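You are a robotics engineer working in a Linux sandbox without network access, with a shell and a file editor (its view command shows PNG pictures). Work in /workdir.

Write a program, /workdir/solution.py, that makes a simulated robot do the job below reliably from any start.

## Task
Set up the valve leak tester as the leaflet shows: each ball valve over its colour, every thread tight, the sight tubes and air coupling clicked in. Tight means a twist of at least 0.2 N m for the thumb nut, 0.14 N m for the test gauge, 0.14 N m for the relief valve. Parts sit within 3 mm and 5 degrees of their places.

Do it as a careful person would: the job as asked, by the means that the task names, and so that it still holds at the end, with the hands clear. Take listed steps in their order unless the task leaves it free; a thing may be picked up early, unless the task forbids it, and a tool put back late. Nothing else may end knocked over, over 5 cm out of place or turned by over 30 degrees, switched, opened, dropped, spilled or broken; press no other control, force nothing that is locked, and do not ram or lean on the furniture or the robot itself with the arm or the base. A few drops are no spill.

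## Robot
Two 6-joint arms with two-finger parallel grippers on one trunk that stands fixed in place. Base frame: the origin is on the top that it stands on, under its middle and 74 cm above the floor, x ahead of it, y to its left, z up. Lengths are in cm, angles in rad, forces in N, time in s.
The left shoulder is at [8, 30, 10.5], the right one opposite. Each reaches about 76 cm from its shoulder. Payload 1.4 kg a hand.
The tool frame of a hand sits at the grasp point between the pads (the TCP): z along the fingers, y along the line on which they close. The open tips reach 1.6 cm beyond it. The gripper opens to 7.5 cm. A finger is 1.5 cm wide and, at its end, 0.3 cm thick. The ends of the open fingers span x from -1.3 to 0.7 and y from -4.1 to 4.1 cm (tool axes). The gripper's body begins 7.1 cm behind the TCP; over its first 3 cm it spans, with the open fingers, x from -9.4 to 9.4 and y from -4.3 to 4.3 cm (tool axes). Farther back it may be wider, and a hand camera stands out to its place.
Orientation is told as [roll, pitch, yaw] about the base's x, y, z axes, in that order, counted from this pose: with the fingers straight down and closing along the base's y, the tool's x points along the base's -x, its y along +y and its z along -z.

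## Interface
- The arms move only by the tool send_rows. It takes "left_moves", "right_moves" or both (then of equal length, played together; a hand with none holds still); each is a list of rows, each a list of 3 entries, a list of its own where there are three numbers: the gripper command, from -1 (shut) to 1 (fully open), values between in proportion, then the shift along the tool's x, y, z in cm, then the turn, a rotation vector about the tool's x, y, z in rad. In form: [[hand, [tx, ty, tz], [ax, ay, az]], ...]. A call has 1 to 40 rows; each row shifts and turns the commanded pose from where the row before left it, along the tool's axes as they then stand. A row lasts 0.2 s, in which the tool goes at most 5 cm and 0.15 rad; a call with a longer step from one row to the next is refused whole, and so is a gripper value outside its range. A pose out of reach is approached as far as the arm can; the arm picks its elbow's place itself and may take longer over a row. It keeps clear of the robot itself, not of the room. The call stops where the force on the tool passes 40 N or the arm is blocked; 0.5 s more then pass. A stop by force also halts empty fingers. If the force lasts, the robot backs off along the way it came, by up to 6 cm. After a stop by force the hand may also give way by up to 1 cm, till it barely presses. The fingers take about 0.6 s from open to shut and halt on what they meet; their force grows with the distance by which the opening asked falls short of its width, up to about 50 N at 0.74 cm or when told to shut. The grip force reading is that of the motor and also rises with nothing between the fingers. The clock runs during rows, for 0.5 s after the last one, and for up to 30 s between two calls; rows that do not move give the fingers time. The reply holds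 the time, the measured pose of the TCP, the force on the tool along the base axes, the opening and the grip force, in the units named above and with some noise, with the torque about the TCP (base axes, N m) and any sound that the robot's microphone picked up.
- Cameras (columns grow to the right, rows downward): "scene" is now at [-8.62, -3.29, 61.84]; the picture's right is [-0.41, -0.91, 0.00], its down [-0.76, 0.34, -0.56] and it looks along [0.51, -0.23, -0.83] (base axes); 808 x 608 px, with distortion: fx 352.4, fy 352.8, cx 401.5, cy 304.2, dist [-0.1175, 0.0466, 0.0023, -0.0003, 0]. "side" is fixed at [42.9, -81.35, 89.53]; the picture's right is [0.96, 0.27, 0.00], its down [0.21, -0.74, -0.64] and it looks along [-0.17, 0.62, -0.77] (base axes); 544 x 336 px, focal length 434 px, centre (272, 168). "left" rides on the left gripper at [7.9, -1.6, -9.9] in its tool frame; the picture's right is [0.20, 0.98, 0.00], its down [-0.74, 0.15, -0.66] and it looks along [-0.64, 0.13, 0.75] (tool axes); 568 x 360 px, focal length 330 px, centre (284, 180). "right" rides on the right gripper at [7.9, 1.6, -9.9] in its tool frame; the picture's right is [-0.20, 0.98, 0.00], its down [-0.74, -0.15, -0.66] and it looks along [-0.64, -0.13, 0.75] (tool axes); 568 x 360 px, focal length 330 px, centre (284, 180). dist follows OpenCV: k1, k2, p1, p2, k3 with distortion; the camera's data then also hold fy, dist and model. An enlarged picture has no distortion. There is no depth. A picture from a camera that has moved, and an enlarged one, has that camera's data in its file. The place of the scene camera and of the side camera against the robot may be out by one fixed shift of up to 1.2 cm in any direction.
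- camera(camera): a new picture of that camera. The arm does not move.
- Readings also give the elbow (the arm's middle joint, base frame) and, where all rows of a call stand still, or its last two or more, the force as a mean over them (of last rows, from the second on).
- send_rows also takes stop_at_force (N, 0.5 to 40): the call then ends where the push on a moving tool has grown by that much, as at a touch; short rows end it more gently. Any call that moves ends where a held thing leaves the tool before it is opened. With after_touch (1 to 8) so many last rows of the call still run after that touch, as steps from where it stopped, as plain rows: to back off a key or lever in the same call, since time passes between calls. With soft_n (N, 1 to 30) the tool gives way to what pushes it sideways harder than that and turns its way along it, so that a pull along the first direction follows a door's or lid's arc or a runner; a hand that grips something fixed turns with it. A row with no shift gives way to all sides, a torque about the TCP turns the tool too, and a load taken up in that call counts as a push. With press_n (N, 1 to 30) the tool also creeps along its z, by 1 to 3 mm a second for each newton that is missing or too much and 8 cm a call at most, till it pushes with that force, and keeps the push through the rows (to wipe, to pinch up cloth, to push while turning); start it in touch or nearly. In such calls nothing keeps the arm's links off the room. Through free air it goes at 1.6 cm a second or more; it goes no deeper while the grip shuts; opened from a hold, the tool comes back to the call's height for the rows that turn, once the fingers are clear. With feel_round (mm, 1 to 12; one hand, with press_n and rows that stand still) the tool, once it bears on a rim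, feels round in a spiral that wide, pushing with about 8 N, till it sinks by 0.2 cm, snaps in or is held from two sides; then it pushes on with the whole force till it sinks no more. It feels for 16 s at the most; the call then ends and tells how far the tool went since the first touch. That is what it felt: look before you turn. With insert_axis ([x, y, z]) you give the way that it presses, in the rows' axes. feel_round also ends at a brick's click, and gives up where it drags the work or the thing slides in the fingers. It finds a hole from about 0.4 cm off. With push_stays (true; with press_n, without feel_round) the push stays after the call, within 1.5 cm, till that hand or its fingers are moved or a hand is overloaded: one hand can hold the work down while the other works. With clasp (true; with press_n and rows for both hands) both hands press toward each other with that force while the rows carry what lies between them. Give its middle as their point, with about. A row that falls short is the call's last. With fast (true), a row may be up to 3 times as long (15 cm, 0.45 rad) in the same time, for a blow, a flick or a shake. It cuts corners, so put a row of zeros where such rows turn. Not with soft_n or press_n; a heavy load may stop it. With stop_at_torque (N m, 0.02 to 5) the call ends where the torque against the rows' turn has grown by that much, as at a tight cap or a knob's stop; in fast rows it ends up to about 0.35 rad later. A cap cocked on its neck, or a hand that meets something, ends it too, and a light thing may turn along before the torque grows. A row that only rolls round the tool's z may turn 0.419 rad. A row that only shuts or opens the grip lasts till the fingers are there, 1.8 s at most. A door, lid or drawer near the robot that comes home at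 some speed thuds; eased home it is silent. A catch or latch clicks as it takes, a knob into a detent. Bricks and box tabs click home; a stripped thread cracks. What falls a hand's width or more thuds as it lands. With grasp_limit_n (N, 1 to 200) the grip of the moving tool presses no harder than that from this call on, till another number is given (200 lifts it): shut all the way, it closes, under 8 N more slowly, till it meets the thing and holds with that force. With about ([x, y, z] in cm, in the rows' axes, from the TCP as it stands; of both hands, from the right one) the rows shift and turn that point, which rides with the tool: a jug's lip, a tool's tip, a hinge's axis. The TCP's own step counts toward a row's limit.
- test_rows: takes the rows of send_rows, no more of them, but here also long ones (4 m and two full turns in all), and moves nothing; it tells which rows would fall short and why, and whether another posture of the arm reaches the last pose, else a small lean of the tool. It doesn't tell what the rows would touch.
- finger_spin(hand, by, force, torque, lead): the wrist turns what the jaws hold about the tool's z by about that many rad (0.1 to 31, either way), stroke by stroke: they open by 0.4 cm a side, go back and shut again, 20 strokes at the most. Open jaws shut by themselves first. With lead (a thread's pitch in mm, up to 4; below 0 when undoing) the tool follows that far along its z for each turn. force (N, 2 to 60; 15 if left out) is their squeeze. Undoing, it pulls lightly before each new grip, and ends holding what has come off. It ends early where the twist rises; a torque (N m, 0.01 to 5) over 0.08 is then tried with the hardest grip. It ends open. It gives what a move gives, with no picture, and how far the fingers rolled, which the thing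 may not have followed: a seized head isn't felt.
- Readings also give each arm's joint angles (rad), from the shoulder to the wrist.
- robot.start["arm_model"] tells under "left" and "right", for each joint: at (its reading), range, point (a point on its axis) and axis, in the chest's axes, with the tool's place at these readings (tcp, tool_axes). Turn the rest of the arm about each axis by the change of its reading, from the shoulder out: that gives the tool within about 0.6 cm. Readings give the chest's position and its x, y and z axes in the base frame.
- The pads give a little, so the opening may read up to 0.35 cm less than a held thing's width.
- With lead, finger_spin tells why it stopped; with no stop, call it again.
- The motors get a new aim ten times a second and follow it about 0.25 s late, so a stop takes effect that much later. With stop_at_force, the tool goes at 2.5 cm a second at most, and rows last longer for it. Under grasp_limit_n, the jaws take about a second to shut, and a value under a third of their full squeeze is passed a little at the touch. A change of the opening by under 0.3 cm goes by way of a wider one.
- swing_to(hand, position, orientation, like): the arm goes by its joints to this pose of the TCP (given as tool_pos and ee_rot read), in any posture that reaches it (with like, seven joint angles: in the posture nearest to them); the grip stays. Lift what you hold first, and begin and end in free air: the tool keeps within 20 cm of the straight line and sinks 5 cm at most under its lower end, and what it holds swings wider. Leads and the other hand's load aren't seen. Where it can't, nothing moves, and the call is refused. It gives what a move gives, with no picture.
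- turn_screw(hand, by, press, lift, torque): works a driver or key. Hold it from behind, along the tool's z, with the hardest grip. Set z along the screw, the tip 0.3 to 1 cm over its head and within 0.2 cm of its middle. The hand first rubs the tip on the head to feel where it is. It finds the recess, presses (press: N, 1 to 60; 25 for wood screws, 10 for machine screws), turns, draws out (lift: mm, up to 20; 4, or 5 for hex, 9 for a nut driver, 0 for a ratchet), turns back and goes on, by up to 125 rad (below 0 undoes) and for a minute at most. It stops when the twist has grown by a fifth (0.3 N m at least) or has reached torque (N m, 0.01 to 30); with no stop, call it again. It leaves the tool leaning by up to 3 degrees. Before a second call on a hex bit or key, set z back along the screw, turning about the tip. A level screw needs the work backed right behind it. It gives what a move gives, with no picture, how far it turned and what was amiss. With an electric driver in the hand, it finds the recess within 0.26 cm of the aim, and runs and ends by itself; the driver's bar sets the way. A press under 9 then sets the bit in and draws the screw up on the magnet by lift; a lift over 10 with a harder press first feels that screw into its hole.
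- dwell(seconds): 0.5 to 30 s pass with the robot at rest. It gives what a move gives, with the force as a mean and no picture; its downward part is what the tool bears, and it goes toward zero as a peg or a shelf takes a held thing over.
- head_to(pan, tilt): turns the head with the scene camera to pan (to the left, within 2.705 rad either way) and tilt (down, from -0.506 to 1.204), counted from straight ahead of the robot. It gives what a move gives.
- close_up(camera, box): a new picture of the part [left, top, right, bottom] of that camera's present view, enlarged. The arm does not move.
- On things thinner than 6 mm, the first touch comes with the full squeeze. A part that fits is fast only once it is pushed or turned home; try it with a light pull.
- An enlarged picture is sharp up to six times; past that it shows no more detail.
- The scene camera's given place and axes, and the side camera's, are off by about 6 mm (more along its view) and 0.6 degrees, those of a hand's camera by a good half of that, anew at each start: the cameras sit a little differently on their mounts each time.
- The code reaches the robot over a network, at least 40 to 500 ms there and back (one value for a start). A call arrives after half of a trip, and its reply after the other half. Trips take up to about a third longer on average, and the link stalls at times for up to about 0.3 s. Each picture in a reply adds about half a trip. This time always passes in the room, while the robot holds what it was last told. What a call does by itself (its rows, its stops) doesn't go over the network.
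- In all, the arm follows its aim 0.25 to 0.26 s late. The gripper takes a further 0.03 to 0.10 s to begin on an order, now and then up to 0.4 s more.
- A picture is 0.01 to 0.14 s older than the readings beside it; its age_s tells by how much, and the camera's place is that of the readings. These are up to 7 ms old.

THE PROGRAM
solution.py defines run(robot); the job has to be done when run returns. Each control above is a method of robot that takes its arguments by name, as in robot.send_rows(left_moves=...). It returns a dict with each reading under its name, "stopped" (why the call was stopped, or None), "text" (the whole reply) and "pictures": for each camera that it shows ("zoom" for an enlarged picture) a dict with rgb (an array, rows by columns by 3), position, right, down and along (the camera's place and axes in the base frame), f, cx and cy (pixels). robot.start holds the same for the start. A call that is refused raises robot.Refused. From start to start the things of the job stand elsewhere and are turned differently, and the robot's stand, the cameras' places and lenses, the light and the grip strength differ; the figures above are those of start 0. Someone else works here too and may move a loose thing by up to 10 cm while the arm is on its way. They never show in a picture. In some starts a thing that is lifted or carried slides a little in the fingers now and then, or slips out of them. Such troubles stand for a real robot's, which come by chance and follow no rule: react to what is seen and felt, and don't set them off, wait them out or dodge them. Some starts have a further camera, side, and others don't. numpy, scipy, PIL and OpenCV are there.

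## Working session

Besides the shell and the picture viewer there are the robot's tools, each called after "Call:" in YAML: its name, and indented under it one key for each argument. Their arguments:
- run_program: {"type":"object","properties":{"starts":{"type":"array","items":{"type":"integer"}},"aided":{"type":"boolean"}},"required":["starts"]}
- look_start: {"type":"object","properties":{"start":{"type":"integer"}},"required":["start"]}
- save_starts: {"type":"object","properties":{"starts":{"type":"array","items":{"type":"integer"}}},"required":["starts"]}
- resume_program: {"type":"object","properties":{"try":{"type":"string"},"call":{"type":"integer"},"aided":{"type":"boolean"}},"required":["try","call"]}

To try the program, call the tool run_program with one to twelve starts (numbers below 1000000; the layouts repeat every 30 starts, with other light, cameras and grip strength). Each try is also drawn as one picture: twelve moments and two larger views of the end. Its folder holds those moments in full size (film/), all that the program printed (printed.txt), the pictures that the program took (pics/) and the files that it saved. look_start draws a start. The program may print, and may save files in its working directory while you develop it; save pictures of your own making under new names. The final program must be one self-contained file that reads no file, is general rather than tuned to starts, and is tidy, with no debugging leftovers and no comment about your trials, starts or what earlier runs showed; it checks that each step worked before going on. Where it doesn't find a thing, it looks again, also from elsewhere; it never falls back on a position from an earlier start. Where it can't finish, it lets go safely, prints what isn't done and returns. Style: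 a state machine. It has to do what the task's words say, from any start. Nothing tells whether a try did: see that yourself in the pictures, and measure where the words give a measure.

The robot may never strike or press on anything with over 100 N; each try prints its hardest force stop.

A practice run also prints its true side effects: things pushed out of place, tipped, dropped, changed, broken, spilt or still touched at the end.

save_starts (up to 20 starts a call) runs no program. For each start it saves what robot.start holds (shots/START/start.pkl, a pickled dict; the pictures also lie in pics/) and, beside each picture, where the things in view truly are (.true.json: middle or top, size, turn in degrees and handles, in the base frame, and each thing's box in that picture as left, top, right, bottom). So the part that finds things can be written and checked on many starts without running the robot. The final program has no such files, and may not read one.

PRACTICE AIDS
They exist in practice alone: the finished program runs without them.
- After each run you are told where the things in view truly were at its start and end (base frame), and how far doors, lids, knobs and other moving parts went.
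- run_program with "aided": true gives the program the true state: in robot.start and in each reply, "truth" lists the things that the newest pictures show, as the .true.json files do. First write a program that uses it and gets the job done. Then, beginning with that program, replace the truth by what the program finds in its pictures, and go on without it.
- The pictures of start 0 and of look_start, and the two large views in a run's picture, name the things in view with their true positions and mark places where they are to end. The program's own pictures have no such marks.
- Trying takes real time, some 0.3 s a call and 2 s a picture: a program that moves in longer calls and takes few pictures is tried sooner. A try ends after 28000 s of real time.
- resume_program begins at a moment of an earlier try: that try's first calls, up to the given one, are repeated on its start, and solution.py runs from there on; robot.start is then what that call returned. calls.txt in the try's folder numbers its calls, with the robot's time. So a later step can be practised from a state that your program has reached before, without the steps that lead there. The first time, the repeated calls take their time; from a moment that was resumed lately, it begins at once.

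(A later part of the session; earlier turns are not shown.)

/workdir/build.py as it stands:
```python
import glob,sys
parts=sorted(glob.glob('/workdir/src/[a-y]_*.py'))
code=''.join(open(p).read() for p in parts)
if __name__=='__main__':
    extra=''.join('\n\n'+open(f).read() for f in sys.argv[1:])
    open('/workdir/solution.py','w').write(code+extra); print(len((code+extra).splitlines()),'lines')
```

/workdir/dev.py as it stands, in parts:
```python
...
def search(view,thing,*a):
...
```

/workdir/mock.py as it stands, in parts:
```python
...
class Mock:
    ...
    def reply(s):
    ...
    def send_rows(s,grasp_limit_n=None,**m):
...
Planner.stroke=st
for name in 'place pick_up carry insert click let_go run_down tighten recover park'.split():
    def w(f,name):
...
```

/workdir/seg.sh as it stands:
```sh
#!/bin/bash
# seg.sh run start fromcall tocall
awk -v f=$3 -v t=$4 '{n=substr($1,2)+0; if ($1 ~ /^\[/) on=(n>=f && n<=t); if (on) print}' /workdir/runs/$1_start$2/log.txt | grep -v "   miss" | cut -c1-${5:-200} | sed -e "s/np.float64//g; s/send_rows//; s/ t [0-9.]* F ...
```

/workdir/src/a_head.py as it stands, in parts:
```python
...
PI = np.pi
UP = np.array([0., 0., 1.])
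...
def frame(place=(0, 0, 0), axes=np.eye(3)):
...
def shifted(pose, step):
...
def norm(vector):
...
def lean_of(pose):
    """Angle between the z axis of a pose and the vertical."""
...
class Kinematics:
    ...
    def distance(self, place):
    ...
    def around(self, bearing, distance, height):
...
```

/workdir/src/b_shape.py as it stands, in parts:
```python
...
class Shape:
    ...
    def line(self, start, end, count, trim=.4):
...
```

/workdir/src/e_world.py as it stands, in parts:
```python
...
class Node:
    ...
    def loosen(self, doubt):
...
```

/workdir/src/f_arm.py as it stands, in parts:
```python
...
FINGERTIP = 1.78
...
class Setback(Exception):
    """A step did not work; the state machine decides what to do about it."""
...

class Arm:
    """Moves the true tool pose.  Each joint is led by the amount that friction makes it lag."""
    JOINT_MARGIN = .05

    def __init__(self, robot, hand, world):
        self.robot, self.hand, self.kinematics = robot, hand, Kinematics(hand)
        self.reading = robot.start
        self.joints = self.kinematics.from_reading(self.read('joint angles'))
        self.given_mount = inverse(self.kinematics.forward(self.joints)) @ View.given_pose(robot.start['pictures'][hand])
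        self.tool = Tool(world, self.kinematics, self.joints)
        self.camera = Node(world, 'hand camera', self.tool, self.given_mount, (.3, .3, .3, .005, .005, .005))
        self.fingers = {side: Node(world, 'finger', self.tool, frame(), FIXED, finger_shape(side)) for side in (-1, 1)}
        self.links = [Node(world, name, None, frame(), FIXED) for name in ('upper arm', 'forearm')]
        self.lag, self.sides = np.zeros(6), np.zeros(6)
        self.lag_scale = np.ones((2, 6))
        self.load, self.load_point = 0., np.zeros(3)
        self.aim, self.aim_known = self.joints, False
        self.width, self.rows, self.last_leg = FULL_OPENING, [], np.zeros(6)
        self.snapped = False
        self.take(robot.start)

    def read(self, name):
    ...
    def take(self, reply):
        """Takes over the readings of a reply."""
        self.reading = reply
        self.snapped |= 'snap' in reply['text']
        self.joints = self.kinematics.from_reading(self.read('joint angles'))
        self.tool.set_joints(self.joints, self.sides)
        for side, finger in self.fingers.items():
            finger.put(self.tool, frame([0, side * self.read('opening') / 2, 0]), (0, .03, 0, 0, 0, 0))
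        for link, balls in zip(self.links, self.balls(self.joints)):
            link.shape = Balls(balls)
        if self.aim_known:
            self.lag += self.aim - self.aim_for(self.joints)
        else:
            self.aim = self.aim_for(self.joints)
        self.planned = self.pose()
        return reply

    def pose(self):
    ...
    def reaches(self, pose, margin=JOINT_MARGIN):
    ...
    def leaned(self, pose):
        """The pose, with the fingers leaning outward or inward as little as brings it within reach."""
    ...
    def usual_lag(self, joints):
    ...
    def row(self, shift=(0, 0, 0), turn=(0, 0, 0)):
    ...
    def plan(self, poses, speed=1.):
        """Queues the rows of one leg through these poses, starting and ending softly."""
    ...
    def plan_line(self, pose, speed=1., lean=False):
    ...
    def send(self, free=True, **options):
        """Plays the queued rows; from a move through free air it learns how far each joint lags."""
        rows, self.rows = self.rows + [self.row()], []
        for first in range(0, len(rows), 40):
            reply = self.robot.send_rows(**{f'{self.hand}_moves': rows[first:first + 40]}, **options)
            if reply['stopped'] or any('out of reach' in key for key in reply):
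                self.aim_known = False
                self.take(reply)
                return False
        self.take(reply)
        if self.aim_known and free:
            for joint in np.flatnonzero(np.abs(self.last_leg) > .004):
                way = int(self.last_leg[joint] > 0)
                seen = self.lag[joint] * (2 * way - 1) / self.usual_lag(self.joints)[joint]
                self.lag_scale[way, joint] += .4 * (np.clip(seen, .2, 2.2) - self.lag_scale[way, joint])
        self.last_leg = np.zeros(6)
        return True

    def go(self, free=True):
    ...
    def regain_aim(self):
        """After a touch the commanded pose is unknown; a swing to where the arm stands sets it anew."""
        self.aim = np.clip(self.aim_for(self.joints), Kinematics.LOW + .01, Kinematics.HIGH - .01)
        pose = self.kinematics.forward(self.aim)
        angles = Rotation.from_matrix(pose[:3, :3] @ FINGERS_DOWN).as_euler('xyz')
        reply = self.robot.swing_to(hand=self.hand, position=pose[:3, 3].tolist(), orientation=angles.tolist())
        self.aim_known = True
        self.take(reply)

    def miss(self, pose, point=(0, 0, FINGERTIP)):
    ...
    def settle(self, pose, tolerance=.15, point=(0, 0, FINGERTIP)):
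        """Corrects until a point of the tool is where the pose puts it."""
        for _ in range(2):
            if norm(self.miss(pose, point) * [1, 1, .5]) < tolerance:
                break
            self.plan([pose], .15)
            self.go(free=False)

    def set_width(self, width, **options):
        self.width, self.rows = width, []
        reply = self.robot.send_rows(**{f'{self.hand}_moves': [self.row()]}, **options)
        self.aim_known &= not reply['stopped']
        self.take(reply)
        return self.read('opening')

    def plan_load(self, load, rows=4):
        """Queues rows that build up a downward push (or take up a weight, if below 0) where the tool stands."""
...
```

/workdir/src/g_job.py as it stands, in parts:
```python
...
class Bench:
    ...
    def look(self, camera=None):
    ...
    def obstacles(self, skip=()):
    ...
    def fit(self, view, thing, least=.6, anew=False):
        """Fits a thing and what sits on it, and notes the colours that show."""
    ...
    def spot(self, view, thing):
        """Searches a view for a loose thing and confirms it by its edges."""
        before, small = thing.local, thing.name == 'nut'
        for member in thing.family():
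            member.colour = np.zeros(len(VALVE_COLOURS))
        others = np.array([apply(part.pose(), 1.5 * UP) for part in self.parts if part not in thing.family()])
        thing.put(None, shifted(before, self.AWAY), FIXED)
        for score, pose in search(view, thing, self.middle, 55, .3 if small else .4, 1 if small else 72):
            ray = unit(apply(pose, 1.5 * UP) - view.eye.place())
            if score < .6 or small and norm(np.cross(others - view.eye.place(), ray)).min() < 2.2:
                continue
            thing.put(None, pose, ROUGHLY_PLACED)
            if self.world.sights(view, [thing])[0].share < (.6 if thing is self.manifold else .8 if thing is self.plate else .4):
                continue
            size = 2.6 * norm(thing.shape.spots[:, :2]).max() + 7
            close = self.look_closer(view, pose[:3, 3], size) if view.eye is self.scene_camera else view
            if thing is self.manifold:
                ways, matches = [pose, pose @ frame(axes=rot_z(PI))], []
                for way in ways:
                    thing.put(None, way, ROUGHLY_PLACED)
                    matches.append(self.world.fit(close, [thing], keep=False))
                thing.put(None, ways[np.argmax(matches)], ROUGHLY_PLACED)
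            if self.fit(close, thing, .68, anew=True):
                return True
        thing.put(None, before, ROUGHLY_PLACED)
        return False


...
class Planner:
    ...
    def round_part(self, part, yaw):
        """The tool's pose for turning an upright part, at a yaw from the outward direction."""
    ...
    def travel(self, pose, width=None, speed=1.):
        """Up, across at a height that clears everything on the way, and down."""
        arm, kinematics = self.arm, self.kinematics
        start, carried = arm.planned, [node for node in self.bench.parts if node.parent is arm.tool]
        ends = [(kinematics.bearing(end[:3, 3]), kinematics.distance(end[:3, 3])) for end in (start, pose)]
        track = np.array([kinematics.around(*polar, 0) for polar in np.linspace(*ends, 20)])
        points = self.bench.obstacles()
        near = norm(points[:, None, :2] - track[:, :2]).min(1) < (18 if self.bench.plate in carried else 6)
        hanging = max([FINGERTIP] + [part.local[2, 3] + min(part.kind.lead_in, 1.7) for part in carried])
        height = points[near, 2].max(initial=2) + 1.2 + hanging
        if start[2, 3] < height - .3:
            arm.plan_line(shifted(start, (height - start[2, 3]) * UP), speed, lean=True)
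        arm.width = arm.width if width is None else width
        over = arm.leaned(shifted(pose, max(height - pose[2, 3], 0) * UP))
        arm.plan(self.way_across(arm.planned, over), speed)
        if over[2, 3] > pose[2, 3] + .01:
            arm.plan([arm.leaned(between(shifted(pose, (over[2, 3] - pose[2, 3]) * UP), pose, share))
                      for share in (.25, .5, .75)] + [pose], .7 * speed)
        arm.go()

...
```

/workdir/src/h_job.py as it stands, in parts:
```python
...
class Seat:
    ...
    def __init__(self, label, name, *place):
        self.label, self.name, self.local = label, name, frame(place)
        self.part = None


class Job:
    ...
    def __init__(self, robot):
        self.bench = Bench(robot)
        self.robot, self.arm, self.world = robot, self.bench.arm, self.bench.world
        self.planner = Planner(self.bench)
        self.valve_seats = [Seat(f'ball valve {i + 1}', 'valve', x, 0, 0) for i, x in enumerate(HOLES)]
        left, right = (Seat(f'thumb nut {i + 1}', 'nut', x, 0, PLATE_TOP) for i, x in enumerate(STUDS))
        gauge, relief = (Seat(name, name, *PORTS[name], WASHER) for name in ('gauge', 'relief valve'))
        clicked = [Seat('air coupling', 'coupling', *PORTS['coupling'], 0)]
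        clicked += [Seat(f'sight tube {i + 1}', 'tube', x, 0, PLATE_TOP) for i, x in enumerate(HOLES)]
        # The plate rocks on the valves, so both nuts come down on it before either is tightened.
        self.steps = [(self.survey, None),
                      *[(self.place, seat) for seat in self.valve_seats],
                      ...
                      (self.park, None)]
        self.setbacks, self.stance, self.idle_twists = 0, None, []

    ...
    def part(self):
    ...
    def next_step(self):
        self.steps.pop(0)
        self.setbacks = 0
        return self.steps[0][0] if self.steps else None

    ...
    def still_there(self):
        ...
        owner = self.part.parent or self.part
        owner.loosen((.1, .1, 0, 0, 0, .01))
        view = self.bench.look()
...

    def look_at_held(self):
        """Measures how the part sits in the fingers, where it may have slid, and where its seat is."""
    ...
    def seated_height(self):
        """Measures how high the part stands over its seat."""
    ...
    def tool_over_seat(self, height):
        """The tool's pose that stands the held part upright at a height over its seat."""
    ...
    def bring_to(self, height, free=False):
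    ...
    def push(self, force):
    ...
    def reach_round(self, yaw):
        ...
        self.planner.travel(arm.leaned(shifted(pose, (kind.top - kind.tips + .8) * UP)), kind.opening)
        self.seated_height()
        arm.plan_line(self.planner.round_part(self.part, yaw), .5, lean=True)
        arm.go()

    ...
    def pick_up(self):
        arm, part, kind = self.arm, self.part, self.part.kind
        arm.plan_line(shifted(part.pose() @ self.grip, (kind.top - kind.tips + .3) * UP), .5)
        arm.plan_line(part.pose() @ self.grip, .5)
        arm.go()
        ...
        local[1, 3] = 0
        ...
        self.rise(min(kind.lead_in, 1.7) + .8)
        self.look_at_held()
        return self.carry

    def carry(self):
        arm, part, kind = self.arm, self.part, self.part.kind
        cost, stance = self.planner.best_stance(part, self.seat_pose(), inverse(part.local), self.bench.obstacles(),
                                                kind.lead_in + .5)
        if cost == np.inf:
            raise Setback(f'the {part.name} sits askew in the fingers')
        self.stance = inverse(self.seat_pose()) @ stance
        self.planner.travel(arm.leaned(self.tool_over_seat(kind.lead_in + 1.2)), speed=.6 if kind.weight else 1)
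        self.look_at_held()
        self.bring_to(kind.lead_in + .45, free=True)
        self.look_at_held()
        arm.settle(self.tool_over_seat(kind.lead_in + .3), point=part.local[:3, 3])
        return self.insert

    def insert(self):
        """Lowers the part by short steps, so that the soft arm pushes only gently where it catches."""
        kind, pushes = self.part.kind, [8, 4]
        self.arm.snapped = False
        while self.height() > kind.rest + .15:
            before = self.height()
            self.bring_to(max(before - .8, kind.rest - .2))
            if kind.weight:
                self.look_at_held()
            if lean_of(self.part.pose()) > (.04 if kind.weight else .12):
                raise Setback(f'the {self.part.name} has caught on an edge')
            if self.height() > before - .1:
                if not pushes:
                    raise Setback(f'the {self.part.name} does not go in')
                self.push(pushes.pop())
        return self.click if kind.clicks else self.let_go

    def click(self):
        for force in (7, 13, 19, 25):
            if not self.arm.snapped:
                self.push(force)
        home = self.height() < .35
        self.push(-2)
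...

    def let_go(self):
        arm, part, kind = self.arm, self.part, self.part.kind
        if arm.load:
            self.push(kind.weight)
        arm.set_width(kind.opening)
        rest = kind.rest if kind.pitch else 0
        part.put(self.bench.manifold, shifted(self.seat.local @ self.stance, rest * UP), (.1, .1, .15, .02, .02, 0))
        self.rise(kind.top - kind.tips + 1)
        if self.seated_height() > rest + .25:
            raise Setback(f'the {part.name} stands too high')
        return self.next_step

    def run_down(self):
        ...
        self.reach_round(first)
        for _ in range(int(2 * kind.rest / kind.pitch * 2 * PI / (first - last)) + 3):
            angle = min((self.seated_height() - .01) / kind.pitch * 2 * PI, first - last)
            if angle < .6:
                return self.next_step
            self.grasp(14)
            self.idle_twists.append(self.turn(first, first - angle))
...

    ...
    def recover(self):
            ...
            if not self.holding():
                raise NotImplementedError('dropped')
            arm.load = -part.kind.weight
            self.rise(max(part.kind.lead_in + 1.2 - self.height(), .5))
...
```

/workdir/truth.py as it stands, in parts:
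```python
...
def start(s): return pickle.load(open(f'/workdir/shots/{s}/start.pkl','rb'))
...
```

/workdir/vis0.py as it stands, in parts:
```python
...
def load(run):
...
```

```bash
cd /workdir; awk '{n=substr($1,2)+0; if (n>=456 && n<=468 || n>=512 && n<=519) print}' runs/023_start3/log.txt | grep -v "fit\|TRUTH" | sed -e "s/send_rows//; s/ t [0-9.]* F/ F/; s/grasp_limit_n/lim/; s/  */ /g" | cut -c1-130;  ./seg.sh 023 3 469 545 | grep -v "fit\|TRUTH" | awk '/ M \[/ {printf "%s:%s:%s ", $1, $2, $(NF-3); next} {print}' | cut -c1-900
```

```text
[456 1054] 9 F [-2.3, -0.8, -0.2] M [0.16, -0.04, 0.07] o 2.660 11.300
[456 1056] miss [ 0.65 -0.02 -0.22] deg [-1.2 -0.7 0.2] lag [-36 5 -17 21 17 19] at [17. 20.2 6.4]
[457 1056] 1 F [-1.1, 0.3, -0.1] M [-0.07, -0.01, 0.01] o 4.170 0.000
[458 1058] 9 F [1.7, -0.7, 1.1] M [0.03, 0.01, -0.02] o 4.170 0.100
[458 1061] miss [ 0.08 0.53 -0.15] deg [-0. 0.3 0.5] lag [-35 -8 -6 19 -8 48] at [16.5 20.7 6.5]
[459 1061] SEATED 0.007 [13.802 0.105 1.507] 0.017
[459 1061] STATE tighten thumb nut 2
[460 1061] 9 F [0.2, -0.9, 2.0] M [0.01, 0.04, 0.03] o 4.170 0.100
[460 1065] miss [ 0.54 0.59 -0.21] deg [ 0.3 -0.5 -0.4] lag [-40 0 -1 6 -3 36] at [16.9 20.7 8.2]
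[461 1065] SEATED 0.007 [13.802 0.106 1.507] 0.018
[462 1065] 5 F [0.4, 1.4, 1.5] M [0.01, 0.01, -0.03] o 4.170 0.000
[462 1068] miss [ 0.36 0.39 -0.25] deg [ 0. -0.3 0.6] lag [-33 3 -5 6 -14 39] at [16.7 20.6 6.4]
[463 1068] 1 {'lim': 200} F [0.4, 0.0, 1.8] M [-0.03, 0.01, 0.0] o 2.600 54.000
[464 1070] 4 F [0.1, 1.3, -1.5] M [-0.09, 0.14, 0.07] o 2.600 53.400
[464 1071] miss [ 0.45 0.31 -0.25] deg [-0.2 -0.3 0.4] lag [-38 0 -18 34 6 15] at [16.8 20.5 6.4]
[465 1071] 6 F [-2.0, 1.0, -1.8] M [-0.15, -0.1, 0.06] o 2.600 53.800
[465 1073] miss [ 0.59 0.09 -0.28] deg [-0.7 -0.5 0.2] lag [-36 -1 -18 20 12 17] at [17. 20.3 6.4]
[466 1073] 6 F [-1.6, -1.9, -1.0] M [0.5, 0.04, 0.1] o 2.600 54.100
[466 1076] miss [ 0.6 -0.06 -0.29] deg [-1.2 -0.6 0.6] lag [-37 4 -21 26 18 11] at [17. 20.1 6.3]
[467 1076] 6 F [-1.7, -1.0, -1.9] M [0.19, -0.06, 0.05] o 2.600 54.300
[467 1078] miss [ 0.54 -0.21 -0.29] deg [-1.6 -0.4 0.5] lag [-35 5 -20 27 23 11] at [16.9 20. 6.4]
[468 1078] 6 F [-1.4, -0.8, -2.6] M [0.16, -0.11, 0.02] o 2.600 54.200
[468 1080] miss [ 0.5 -0.25 -0.27] deg [-1.8 -0.3 0.6] lag [-37 8 -21 40 27 10] at [16.9 20. 6.4]
[512 1171] 5 F [-0.2, 0.5, -0.6] M [0.16, 0.08, 0.5] o 2.630 54.200
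[512 1173] miss [ 0.32 -0.06 -0.1 ] deg [-0.7 0.2 4. ] lag [-44 3 -13 24 19 -42] at [16.7 20.1 6.5]
[513 1173] 1 F [0.5, 1.8, -0.4] M [-0.09, 0.01, 0.03] o 4.120 0.100
[514 1175] 5 F [-0.5, -0.7, -1.8] M [-0.05, 0.01, 0.04] o 4.120 0.100
[514 1177] miss [-0.19 0.23 -0.12] deg [ 0.4 0.3 -0.2] lag [-35 -9 -19 11 4 24] at [16.5 20.8 8.4]
[515 1177] SEATED -0.088 [13.802 0.106 1.412] 0.017
[515 1177] STATE tighten thumb nut 1
[516 1177] 34 F [0.6, 1.1, 1.2] M [-0.02, 0.05, -0.06] o 4.120 0.100
[516 1186] miss [ 0.37 0.67 -0.05] deg [ 0.1 -0.4 1. ] lag [ 4 -16 16 9 -8 0] at [16.9 48.5 8.4]
[517 1186] SEATED 0.005 [-13.827 -0.023 1.505] 0.013
[518 1186] 5 F [-0.2, 1.4, 9.9] M [-0.2, 0.11, 0.0] o 4.120 0.000
[518 1189] miss [0.37 1.03 1.15] deg [ 2.1 -0.7 -0.1] lag [ 2 -6 44 -11 7 -8] at [16.9 48.8 7.8]
[519 1189] 1 {'lim': 200} F [0.0, -1.2, 10.2] M [-0.07, 0.12, 0.05] o 0.000 29.300
[519 1191] SETBACK Setback('the fingers missed the nut') ['tighten:1723', 'grasp:1564']
[519 1191] STATE recover thumb nut 1
[519 1191] 
[519 1191] checkpoint recover
469:1:0.04] 470:12:-0.02] 471:1:-0.01] 472:4:0.12] 473:6:0.08] 474:6:0.06] 475:6:0.06] 476:5:0.03] 477:1:0.05] 478:12:-0.02] 479:1:0.03] 480:4:0.1] 481:6:0.09] 482:6:0.08] 483:6:0.07] 484:6:0.07] 485:1:0.04] 486:12:0.0] 487:1:-0.01] 488:4:0.11] 489:6:0.03] 490:6:0.09] 491:6:0.06] 492:6:0.07] 493:1:0.06] 494:12:-0.06] 495:1:-0.01] 496:4:0.11] 497:6:0.07] 498:6:0.11] 499:6:0.11] 500:6:0.08] 501:1:0.04] 502:12:-0.02] 503:1:-0.04] 504:4:0.02] 505:6:0.15] 506:4:0.15] 507:4:0.22] 508:4:0.31] 509:4:0.35] 510:5:0.42] 511:5:0.44] 512:5:0.5] 513:1:0.03] 514:5:0.04] 515 SEATED -0.088 [13.802 0.106 1.412] 0.017
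515 STATE tighten thumb nut 1
516:34:-0.06] 517 SEATED 0.005 [-13.827 -0.023 1.505] 0.013
518:5:0.0] 519:1:0.05] 519 SETBACK Setback('the fingers missed the nut') ['tighten:1723', 'grasp:1564']
519 STATE recover thumb nut 1
519 
519 checkpoint recover
520:dwell:0.06] 521:1:-0.01] 522:swing_to:-0.08] 523:5:-0.04] 523 STATE tighten thumb nut 1
524:6:0.04] 525 SEATED -0.001 [-13.827 -0.021 1.499] 0.013
526:5:-0.03] 527:1:0.02] 528:4:0.16] 529:4:0.15] 530:4:0.22] 531:4:0.17] 532:4:0.18] 533:4:0.24] 534:4:0.3] 535:4:0.26] 536:4:0.34] 537:4:0.29] 538:4:0.28] 539:4:0.28] 540:4:0.28] 541:4:0.38] 542:4:0.38] 543:4:0.37] 544:5:0.36] 545:4:0.41] 
```

```bash
cd /workdir; awk '{n=substr($1,2)+0; if (n>=286 && n<=460) print}' runs/023_start3/log.txt | grep "miss\|swing\|STATE" | sed -e "s/.*swing_to.*/SWING/; s/ miss.*lag//; s/  */ /g; s/^\[\([0-9]*\) [0-9]*\]/\1/" | awk 'NR<24 || NR%3==0' | cut -c1-80; python3 - <<'E'
import json,numpy as np
np.set_printoptions(suppress=True,precision=3,linewidth=200)
L=[json.loads(l) for l in open('/workdir/runs/023_start3/lag.txt')]
n=0
for i,l in enumerate(L):
    if l[5][0]<-.025 and n<6: print(i,np.array(l[0]),np.array(l[2]),np.array(l[5])); n+=1
E
```

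```text
286 [ 5 -27 0 -3 -10 4] at [32.4 64.9 2.4]
288 [ 3 -4 10 -2 -5 4] at [32.5 65.1 4.9]
289 STATE carry thumb nut 2
290 [-11 7 2 -6 5 14] at [16.2 20.4 9.5]
292 [ -4 9 1 -5 -11 9] at [16.2 20.2 9. ]
294 [ -2 9 -19 -2 -8 5] at [16.3 20.3 8.9]
295 [-10 7 -19 6 2 14] at [16.3 20.4 8.9]
295 STATE insert thumb nut 2
296 [ -5 12 18 -28 -9 12] at [16.2 20.2 8.4]
297 [ -5 14 30 -44 4 12] at [16.2 20.3 8.3]
298 [ -7 14 27 -41 4 12] at [16.2 20.3 8.2]
299 [ -5 15 27 -43 -2 12] at [16.1 20.3 8.1]
300 [ -4 15 20 -38 -1 10] at [16. 20.3 8. ]
301 [ -4 15 20 -35 9 7] at [16. 20.3 8. ]
301 STATE recover thumb nut 2
SWING
304 [ -5 -4 -16 10 7 7] at [16. 20.3 9.9]
305 STATE carry thumb nut 2
306 [ 2 9 7 -1 3 -6] at [16.6 19.7 9.8]
308 [ 5 8 6 1 -6 4] at [16.6 19.7 9. ]
310 [ 4 -14 6 1 6 -8] at [16.6 19.7 8.8]
310 STATE insert thumb nut 2
311 [-3 9 10 -2 7 2] at [16.7 19.7 8.1]
312 [ 2 5 12 -3 2 9] at [16.7 19.8 7.4]
315 STATE run_down thumb nut 2
321 [ -5 3 -9 -9 3 -13] at [16.4 20.1 7.3]
328 [ 6 -8 8 7 -6 8] at [16.4 20.2 7.3]
336 [ 0 9 -12 -9 5 -13] at [16.3 20.1 7.3]
343 [ 7 -7 10 3 -7 5] at [16.4 20.2 7.2]
351 [ -4 2 -10 -6 8 -5] at [16.4 20.1 7.1]
358 [ -3 -10 11 4 -6 15] at [16.5 20.2 7.1]
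366 [ -7 6 -11 -4 9 -9] at [16.4 20.1 7.1]
373 [ -3 -11 10 5 -7 11] at [16.4 20.2 7. ]
381 [ -9 7 -11 -2 11 -11] at [16.5 20. 7. ]
388 [-14 -6 5 7 -7 25] at [16.4 20.4 6.9]
396 [-16 5 -15 4 18 -2] at [16.5 20.1 6.8]
403 [-14 -10 3 8 -8 28] at [16.4 20.4 6.8]
411 [-21 4 -11 7 21 5] at [16.7 20. 6.8]
418 [-19 -1 2 9 -6 31] at [16.5 20.3 6.9]
426 [-26 9 -15 13 26 10] at [16.7 19.9 6.7]
433 [-26 -5 -3 15 -8 38] at [16.5 20.5 6.7]
441 [-33 2 -16 17 32 10] at [16.8 19.9 6.5]
448 [-32 -8 -3 16 -8 45] at [16.5 20.7 6.6]
456 [-36 5 -17 21 17 19] at [17. 20.2 6.4]
460 [-40 0 -1 6 -3 36] at [16.9 20.7 8.2]
188 [-0.457 -0.443  2.403  1.194  1.564  1.051] [-0.71  -0.328  2.332  1.14   1.553  0.091] [-0.025  0.011 -0.016  0.01   0.025  0.   ]
191 [-0.712 -0.325  2.328  1.141  1.569  0.075] [-0.456 -0.436  2.403  1.196  1.571  1.038] [-0.026 -0.005 -0.     0.011 -0.008  0.038]
192 [-0.456 -0.436  2.405  1.192  1.564  1.052] [-0.709 -0.325  2.332  1.134  1.552  0.082] [-0.026  0.009 -0.015  0.013  0.026  0.01 ]
194 [-0.454 -0.436  2.407  1.189  1.566  1.047] [-0.71  -0.326  2.335  1.129  1.553  0.086] [-0.025  0.01  -0.017  0.017  0.025  0.006]
195 [-0.71  -0.325  2.335  1.131  1.573  0.08 ] [-0.456 -0.438  2.407  1.192  1.569  1.038] [-0.026 -0.005 -0.003  0.015 -0.008  0.038]
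196 [-0.457 -0.438  2.407  1.187  1.566  1.045] [-0.709 -0.323  2.334  1.131  1.552  0.084] [-0.026  0.007 -0.015  0.014  0.026  0.007]
```

```bash
cd /workdir; cat > ins.py <<'E'
import re,sys,numpy as np,glob
R={}
for f in sorted(glob.glob(f'/workdir/runs/{sys.argv[1]}_start*/log.txt')):
    cur=None
    for l in open(f):
        if 'STATE' in l:
            st=l.split()[3]; lab=' '.join(l.split()[4:]).rstrip(' 123456')
            if cur is not None: cur.append('>'+st[:3])
            cur=None
            if st=='insert': cur=[f.split('start')[1].split('/')[0]+'@'+l.split()[0][1:]]; R.setdefault(lab,[]).append(cur)
        m=re.search(r'OFF \S+ \[(.*?)\]',l)
        if cur is not None and m:
            v=np.array(m[1].split(),float); cur.append(f'{v[2]:.2f}({np.hypot(*v[:2])*100:.0f})')
for k,v in R.items():
    print(k,len(v))
    n=np.median([len(c) for c in v])
    for c in v:
        if len(c)>n or k in sys.argv[2:]: print('   ',*c)
E
python3 ins.py 023 'thumb nut' 'clamp plate'
```

```text
ball valve 36
clamp plate 7
    0@140 2.52(11) 1.72(12) 0.80(7) 0.16(23) >let
    1@136 2.60(6) 1.85(4) 1.12(3) 0.32(10) 0.00(6) >let
    2@137 2.51(7) 1.70(11) 0.90(5) 0.18(12) >let
    3@133 2.70(2) 1.90(7) 1.07(1) 0.22(10) 0.01(2) >let
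    4@140 2.68(21) 2.67(16) 2.60(11) 2.56(12) >rec
    4@158 2.65(5) 1.77(4) 0.82(6) -0.06(8) >let
    9@142 2.01(6) 0.98(14) 0.14(7) >let
thumb nut 17
    0@163 1.23(5) 0.60(9) >let
    0@231 1.31(12) 1.20(18) 1.28(14) 1.16(17) 1.11(16) >rec
    0@248 1.24(15) 0.68(17) >let
    1@161 1.26(8) 0.62(14) >let
    1@233 1.40(20) 1.39(11) 1.33(17) 1.27(17) >rec
    1@248 0.99(11) 0.67(15) >let
    2@167 1.21(13) 0.72(16) >let
    2@233 1.22(13) 0.64(12) >let
    3@211 1.41(10) 1.26(5) 1.26(5) 1.10(15) 1.00(12) >rec
    3@226 1.27(7) 0.47(23) >let
    3@295 1.41(26) 1.32(33) 1.15(40) 0.98(43) >rec
    3@310 1.22(13) 0.52(16) >let
    4@181 1.19(7) 0.59(11) >let
    4@254 1.25(10) 0.53(3) >let
    9@163 0.93(15) 0.53(23) >let
    9@231 1.37(6) 1.30(12) 1.28(11) 1.15(20) >rec
    9@246 1.24(8) 0.57(18) >let
gauge 6
    2@361 0.46(8) 0.33(14) >let
    3@565 0.74(9) 0.22(14) >let
relief valve 4
    0@937 0.65(1) 0.33(6) >let
    1@462 0.51(8) 0.27(15) >let
air coupling 10
sight tube 59
    0@1312 1.20(37) 1.20(34) 1.14(34) 1.08(35) >rec
    4@556 1.22(37) 1.28(33) 1.24(41) -0.06(65) >cli
    4@605 1.26(8) 1.25(9) 1.21(12) 1.21(17) >rec
    4@665 1.29(8) 1.27(8) 1.20(17) >cli
    9@571 1.23(35) 1.19(39) 1.12(40) 1.00(75) >rec
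```

```bash
cd /workdir; cp -r src tmp/src_023; python3 - <<'E'
import re
def sub(f,a,b):
    s=open(f).read(); assert s.count(a)==1,(f,a,s.count(a)); open(f,'w').write(s.replace(a,b))
A='src/f_arm.py'; G='src/g_job.py'; H='src/h_job.py'
sub(A,"        self.snapped = False\n","        self.sounds = ''\n")
sub(A,"        self.snapped |= 'snap' in reply['text']\n","""        self.sounds += ''.join(line for line in reply['text'].splitlines() if line.startswith('heard'))
        self.aim_known &= not halted(reply)
""")
sub(A,"class Arm:\n",'''def halted(reply):
    return bool(reply.get('stopped')) or 'out of reach' in reply['text']


class Arm:
''')
sub(A,"""        rows, self.rows = self.rows + [self.row()], []
""","""        rows, self.rows, goal = self.rows + [self.row()], [], self.planned
""")
sub(A,"""            if reply['stopped'] or any('out of reach' in key for key in reply):
                self.aim_known = False
                self.take(reply)
                return False
        self.take(reply)
        if self.aim_known and free:
""","""            if halted(reply):
                self.take(reply)
                return False
        self.take(reply)
        if free and norm(self.miss(goal)) > .5:
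            self.aim_known = False
        if self.aim_known and free:
""")
sub(A,'''        """After a touch the commanded pose is unknown; a swing to where the arm stands sets it anew."""
''','''        """After a stop or a wide miss the commanded pose is in doubt; a swing on the spot sets it anew."""
        self.lag = np.clip(self.lag, -self.usual_lag(self.joints), self.usual_lag(self.joints))
''')
sub(A,"""        reply = self.robot.send_rows(**{f'{self.hand}_moves': [self.row()]}, **options)
        self.aim_known &= not reply['stopped']
        self.take(reply)
""","""        self.take(self.robot.send_rows(**{f'{self.hand}_moves': [self.row()]}, **options))
""")
sub(A,"""        for _ in range(2):
            if norm(self.miss(pose, point) * [1, 1, .5]) < tolerance:
                break
            self.plan([pose], .15)
            self.go(free=False)
""","""        for _ in range(3):
            if norm(self.miss(pose, point) * [1, 1, .4]) < tolerance:
                break
            self.plan([pose], .15)
            self.go(free=False)
""")
sub(G,"""            if self.fit(close, thing, .68, anew=True):
                return True
""","""            if self.fit(close, thing, .68, anew=True):
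                if thing is not self.manifold:
                    thing.loosen((.3, .3, .5, .005, .005, 0))
                return True
""")
sub(G,"""        track = np.array([kinematics.around(*polar, 0) for polar in np.linspace(*ends, 20)])
        points = self.bench.obstacles()
        near = norm(points[:, None, :2] - track[:, :2]).min(1) < (18 if self.bench.plate in carried else 6)
        hanging = max([FINGERTIP] + [part.local[2, 3] + min(part.kind.lead_in, 1.7) for part in carried])
        height = points[near, 2].max(initial=2) + 1.2 + hanging
        if start[2, 3] < height - .3:
""","""        track = np.array([kinematics.around(*polar, 0) for polar in np.linspace(*ends, 40)])
        points = self.bench.obstacles()
        aside = norm(points[:, None, :2] - track[:, :2]).min(1)
        for berth in (4.7, .7):
            needs = [(6, FINGERTIP)] + [(norm(part.shape.bumps[:, :2]).max() + berth,
                                         part.local[2, 3] + min(part.kind.lead_in, 1.7)) for part in carried]
            height = max(points[aside < radius, 2].max(initial=2) + 1.2 + hanging for radius, hanging in needs)
            if kinematics.distance(pose[:3, 3]) > 20 or arm.reaches(shifted(pose, max(height - pose[2, 3], 0) * UP)):
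                break
        if start[2, 3] < height - .3:
""")
sub(H,"self.label, self.name, self.local = label, name, frame(place)","self.label, self.name, self.local = label, name, frame(np.add(place, (0, .03, 0)))")
sub(H,"owner.loosen((.1, .1, 0, 0, 0, .01))","owner.loosen((.15, .15, .12, .003, .003, .01))")
sub(H,"        self.setbacks, self.stance, self.idle_twists = 0, None, []","        self.setbacks, self.catches, self.grip, self.stance, self.idle_twists = 0, 0, None, None, []")
sub(H,"        self.setbacks = 0\n","        self.setbacks = self.catches = 0\n")
sub(H,"""        self.seated_height()
        arm.plan_line(self.planner""","""        self.seated_height()
        arm.settle(arm.leaned(shifted(self.planner.round_part(self.part, yaw), (kind.top - kind.tips + .8) * UP)), .4)
        arm.plan_line(self.planner""")
sub(H,"""        arm.plan_line(shifted(part.pose() @ self.grip, (kind.top - kind.tips + .3) * UP), .5)
""","""        over = shifted(part.pose() @ self.grip, (kind.top - kind.tips + .5) * UP)
        arm.settle(over, .6)
        arm.plan_line(over, .5)
""")
s=open(H).read()
a=s.index("        self.look_at_held()\n        self.bring_to(kind.lead_in + .45"); b=s.index("    def let_go")
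s=s[:a]+'''        self.look_at_held()
        return self.align

    def align(self):
        kind = self.part.kind
        self.bring_to(kind.lead_in + .4, free=not self.catches)
        self.look_at_held()
        self.arm.settle(self.tool_over_seat(kind.lead_in + .2), .12, self.part.local[:3, 3])
        return self.insert

    def insert(self):
        """Lowers the part by short steps, so that the soft arm pushes only gently where it catches."""
        kind = self.part.kind
        self.arm.sounds = ''
        while self.height() > kind.rest + .15:
            before = self.height()
            self.bring_to(max(before - .65, kind.rest - .2))
            if kind.weight:
                self.look_at_held()
            if self.height() > before - .12 or lean_of(self.part.pose()) > (.04 if kind.weight else .12):
                self.catches += 1
                if self.catches % 5 == 0:
                    raise Setback(f'the {self.part.name} does not go in')
                return self.align
        return self.click if kind.clicks else self.let_go

    def click(self):
        """Pushes harder step by step until the catch is heard."""
        for force in (4, 9, 14, 19, 24):
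            if 'snap' not in self.arm.sounds:
                self.arm.plan_load(force, 1)
                self.bring_to(max(self.height() - .25, -.1))
        if 'snap' not in self.arm.sounds:
            raise Setback(f'the {self.part.name} has not clicked in')
        self.arm.plan_load(2, 2)
        self.bring_to(self.height())
        return self.let_go

'''+s[b:]
s=s.replace("""        if arm.load:
            self.push(kind.weight)
        arm.set_width(kind.opening)
""","""        if kind.weight:
            self.push(kind.weight)
        arm.set_width(kind.opening)
        arm.load = 0
""")
s=s.replace("""        if self.seated_height() > rest + .25:
""","""        if self.seated_height() > rest + .25 or 'pop' in arm.sounds:
""")
s=s.replace("""        for _ in range(int(2 * kind.rest / kind.pitch * 2 * PI / (first - last)) + 3):
            angle = min((self.seated_height() - .01) / kind.pitch * 2 * PI, first - last)
            if angle < .6:
                return self.next_step
""","""        expected = np.inf
        for _ in range(int(2 * kind.rest / kind.pitch * 2 * PI / (first - last)) + 3):
            height = self.seated_height()
            angle = min((height - .02) / kind.pitch * 2 * PI, first - last)
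            if angle < .6 or expected < height < .1:
                return self.next_step
            expected = height - .4 * angle / (2 * PI) * kind.pitch
""")
s=s.replace("""                raise NotImplementedError('dropped')
""","""                self.bench.look('scene'); self.bench.look(); raise NotImplementedError('dropped')
""")
open(H,'w').write(s)
sub('full.py',"carry insert","carry align insert")
E
grep -n "'text'\|stopped" mock.py | head; sed -n 1,60p mock.py; python3 - <<'E'
import pickle
d=pickle.load(open('/workdir/shots/0/start.pkl','rb')); print(d.keys()); print(repr(d['text'][:200]))
E
grep -h -m2 "heard" runs/023_start1/log.txt | cut -c1-200
```

```text
7:    def __init__(s,n): s.start=truth.start(n); s.start.setdefault('text',''); s.job=None; s.calls=0; s.rows=0; s.pics=0; s.lim=0; s.worst={}; s.tag=''
15:        return {'stopped':None,'text':'snap','clock':0,f'{h}_joint angles':[r[0],r[1],0,r[2],r[3],r[4],r[5]],f'{h}_opening':s.open,f'{h}_moment':[0,0,1. if s.lim==200 and s.open>0 and a.width==0 else 0]}
import build, sys, time, pickle, os, json
exec(build.code); import truth
np.set_printoptions(suppress=True,linewidth=220,precision=2)
class Refused(Exception): pass
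class Mock:
    Refused=Refused
    def __init__(s,n): s.start=truth.start(n); s.start.setdefault('text',''); s.job=None; s.calls=0; s.rows=0; s.pics=0; s.lim=0; s.worst={}; s.tag=''
    def bind(s,job):
        s.job=job; a=job.arm; s.k=a.kinematics; s.q=a.joints.copy(); s.cmd=s.k.forward(s.q); s.open=7.5
    def reply(s):
        a=s.job.arm; h=a.hand; q=s.q.copy(); k=s.k
        q=np.array(a.joints) if s.follow else q
        s.q=q.copy(); r=q.copy(); r[0]*=-k.side; r[4]=k.side*(r[4]-PI/2)+PI/2; r[5]*=k.side
        s.calls+=1
        return {'stopped':None,'text':'snap','clock':0,f'{h}_joint angles':[r[0],r[1],0,r[2],r[3],r[4],r[5]],f'{h}_opening':s.open,f'{h}_moment':[0,0,1. if s.lim==200 and s.open>0 and a.width==0 else 0]}
    follow=True
    def send_rows(s,grasp_limit_n=None,**m):
        rows=list(m.values())[0]; s.rows+=len(rows); assert len(rows)<=40
        s.lim=grasp_limit_n or s.lim
        for g,t,r in rows: assert norm(np.array(t))<=5 and norm(np.array(r))<=.15
        w=(rows[-1][0]+1)/2*7.5; s.open=w if w>0 else s.job.part.kind.width-.05
        return s.reply()
    def swing_to(s,**k): return s.reply()
    def dwell(s,**k): return s.reply()
def place_truth(b,n):
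    T=truth.things(n); get=lambda name:[t for t in T if t['name']==name]
    p=truth.start(n)['pictures']['scene']; v=b.view_of('scene',p)
    pl=get('clamp plate'); m=search(v,b.manifold,(30,0),55,.4,72)[0][1]
    if pl and (np.array(pl[0]['centre'])-m[:3,3])@m[:3,1]<0: m=m@frame(axes=rot_z(PI))
    b.manifold.put(None,m,FIXED)
    b.plate.put(None,frame([*pl[0]['centre'][:2],1.2],rot_z(np.radians(pl[0]['yaw']))) if pl else shifted(m@frame([0,16,0]),-1.6*UP),FIXED)
    for tray,name,dflt in zip(b.trays,('ball valve','sight tube','test gauge'),((-24,-6),(25,-2),(29,15))):
        c=get(name); z=tray.local[2,3]
        if len(c)==6:
            P=np.array([t['centre'][:2] for t in c]); mid=P.mean(0); d=np.linalg.svd(P-mid)[2][0]; tray.put(None,frame([*mid,z],rot_z(np.arctan2(d[1],d[0]))),FIXED)
        elif name=='test gauge' and c: tray.put(None,frame([*c[0]['centre'][:2],z],rot_z(np.radians(c[0]['yaw']))),FIXED)
        else:
            f=search(v,tray,m[:3,3],45,.4,72)[0]; tray.put(None,f[1] if f[0]>.6 else frame([*apply(m,[*dflt,0])[:2],z],m[:3,:3]),FIXED)
    c=[t['centre'][:2] for t in get('thumb nut')]+[apply(m,[-22,14,0])[:2],apply(m,[-26,5,0])[:2]]
    for nut,x in zip(b.nuts,c): nut.put(None,frame([*x,0]),FIXED)
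    b.note_cover(v); b.raise_walls()
    b.strip=np.eye(3)[[1,0,2,2,1,0]]
    for valve,c in zip(b.trays[0].family()[1:],(0,1,2,2,1,0)): valve.colour=np.eye(3)[c]*3
World.fit=lambda *a,**k:.9; World.rate=lambda *a:(.9,1,100); Bench.fit=lambda *a,**k:.9
def look(b,c=None): b.robot.pics+=1
Bench.look=look
_step=Arm.step_to
def step(a,j):
    _step(a,j); R=a.robot; job=R.job; pose=a.kinematics.forward(j); b=job.bench
    if R.key!=(len(job.steps),R.tag): R.key=(len(job.steps),R.tag); R.pts=b.obstacles(skip=[job.part] if job.seat else [])
    o=max(a.width,R.open); pts=R.pts[norm(R.pts[:,:2]-pose[:2,3])<16]; g={'self':a.robot_gap(pose,o)}
    if len(pts): g['finger']=a.finger_gap(pose,o,pts); g['body']=a.body_gap(pose,o,np.c_[pts,np.zeros(len(pts))])
    w=b.walls[norm(b.walls[:,:2]-pose[:2,3])<16]
    if len(w): g['wall']=a.body_gap(pose,o,np.c_[w,np.zeros(len(w))])
    for k,v in g.items():
        if v<R.worst.get(k,(99,))[0]: R.worst[k]=(round(float(v),1),job.seat and job.seat.label,R.tag)
Arm.step_to=step
_bg=Planner.best_grip
def bg(p,part,seat):
    g,st=_bg(p,part,seat); t=np.arcsin(g[0,2]*np.sign(-g[0,0]))
dict_keys(['stopped', 'text', 'clock', 'left_tool_pos', 'left_ee_rot', 'left_contact_force', 'left_moment', 'left_opening', 'left_gripper_force', 'left_joint angles', 'left_elbow', 'right_tool_pos', 'right_ee_rot', 'right_contact_force', 'right_moment', 'right_opening', 'right_gripper_force', 'right_joint angles', 'right_elbow', 'chest position', 'chest axes', 'head pan, tilt', 'pictures', 'arm_model'])
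'clock: 0.0\nleft_tool_pos: [39.62, 29.57, 12.23]\nleft_ee_rot: [-0.007, 0.009, 0.002]\nleft_contact_force: [0.0, 0.2, -0.2]\nleft_moment: [-0.03, 0.0, 0.01]\nleft_opening: 7.49\nleft_gripper_force: 0.0\nleft'
[532 1138]   send_rows 4  t 1140.000 F [-2.1, -0.5, 14.6] M [-0.03, 0.0, -0.02] o 1.680 26.700 heard: snap
[553 1171]   send_rows 4  t 1172.700 F [-0.6, 0.5, 9.0] M [0.06, 0.05, 0.02] o 1.940 28.100 heard: snap
```

```bash
cd /workdir; sed -i "s/'text':'snap'/'text':'heard: snap'/" mock.py; sed -n 60,100p mock.py; python3 mock.py 15 0 2>&1 | cut -c1-400
```

```text
    g,st=_bg(p,part,seat); t=np.arcsin(g[0,2]*np.sign(-g[0,0]))
    if abs(t)>.01 or abs(g[0,3]+1.28*np.sin(t)*np.sign(-g[0,0]))>.3: p.arm.robot.info.append(f'{part.name[:5]}:{t:.2f}'+(f'/{g[0,3]:.1f}' if part.name=='plate' else ''))
    return g,st
Planner.best_grip=bg
_st=Planner.stroke
def st(p,part):
    r=_st(p,part)
    if r[0]-r[1]<3.5: p.arm.robot.info.append(f'{part.name[:3]}[{r[0]:.1f},{r[1]:.1f}]')
    return r
Planner.stroke=st
for name in 'place pick_up carry insert click let_go run_down tighten recover park'.split():
    def w(f,name):
        def g(s): s.robot.tag=name; return f(s)
        g.__name__=name; return g
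    setattr(Job,name,w(getattr(Job,name),name))
def survey(s): s.robot.tag='survey'; s.calibrate(); return s.next_step
Job.survey=survey
def click(s): s.bring_to(0); return s.let_go
Job.click=click
if __name__=='__main__':
  for n in map(int,sys.argv[1:]):
    t0=time.time(); R=Mock(n); R.info=[]; R.key=None; job=Job(R); R.bind(job); place_truth(job.bench,n); k=job.arm.kinematics; m=job.bench.manifold.pose()
    print(n,job.arm.hand,'r',[round(float(k.distance(apply(m,[*p,0])))) for p in [(-13.8,0),(0,0),(13.8,0),*PORTS.values()]],'trays',[round(float(k.distance(t.place()))) for t in job.bench.trays+job.bench.nuts+[job.bench.plate]],flush=True)
    job.run(); print('   ',R.calls,'calls',R.rows,'rows',R.pics,'pics',f'{time.time()-t0:.0f}s',R.worst,' '.join(dict.fromkeys(R.info)),flush=True)
15 left r [19, 10, 15, 19, 16, 17] trays [35, 27, 31, 40, 32, 27]
The leak tester is set up.
    470 calls 3938 rows 191 pics 26s {'self': (0.5, 'clamp plate', 'let_go'), 'finger': (0.3, 'sight tube 3', 'insert'), 'body': (1.0, 'clamp plate', 'let_go'), 'wall': (2.2, 'air coupling', 'place')} valve:-0.15 valve:-0.30 plate:-0.45/-2.6 nut[1.2,0.2] rel[1.7,0.1] tube:0.15
0 right r [28, 30, 37, 34, 36, 39] trays [19, 36, 56, 34, 47, 46]
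The leak tester is set up.
    349 calls 3553 rows 160 pics 18s {'self': (2.3, 'ball valve 6', 'pick_up'), 'wall': (1.8, 'clamp plate', 'pick_up'), 'finger': (0.4, 'ball valve 6', 'insert'), 'body': (3.7, 'air coupling', 'insert')} valve:-0.15 plate:-0.15/-0.2 gauge:0.45 relie:0.30 coupl:0.75
```

```bash
cd /workdir; python3 build.py dev.py full.py
```

```text
1897 lines
```

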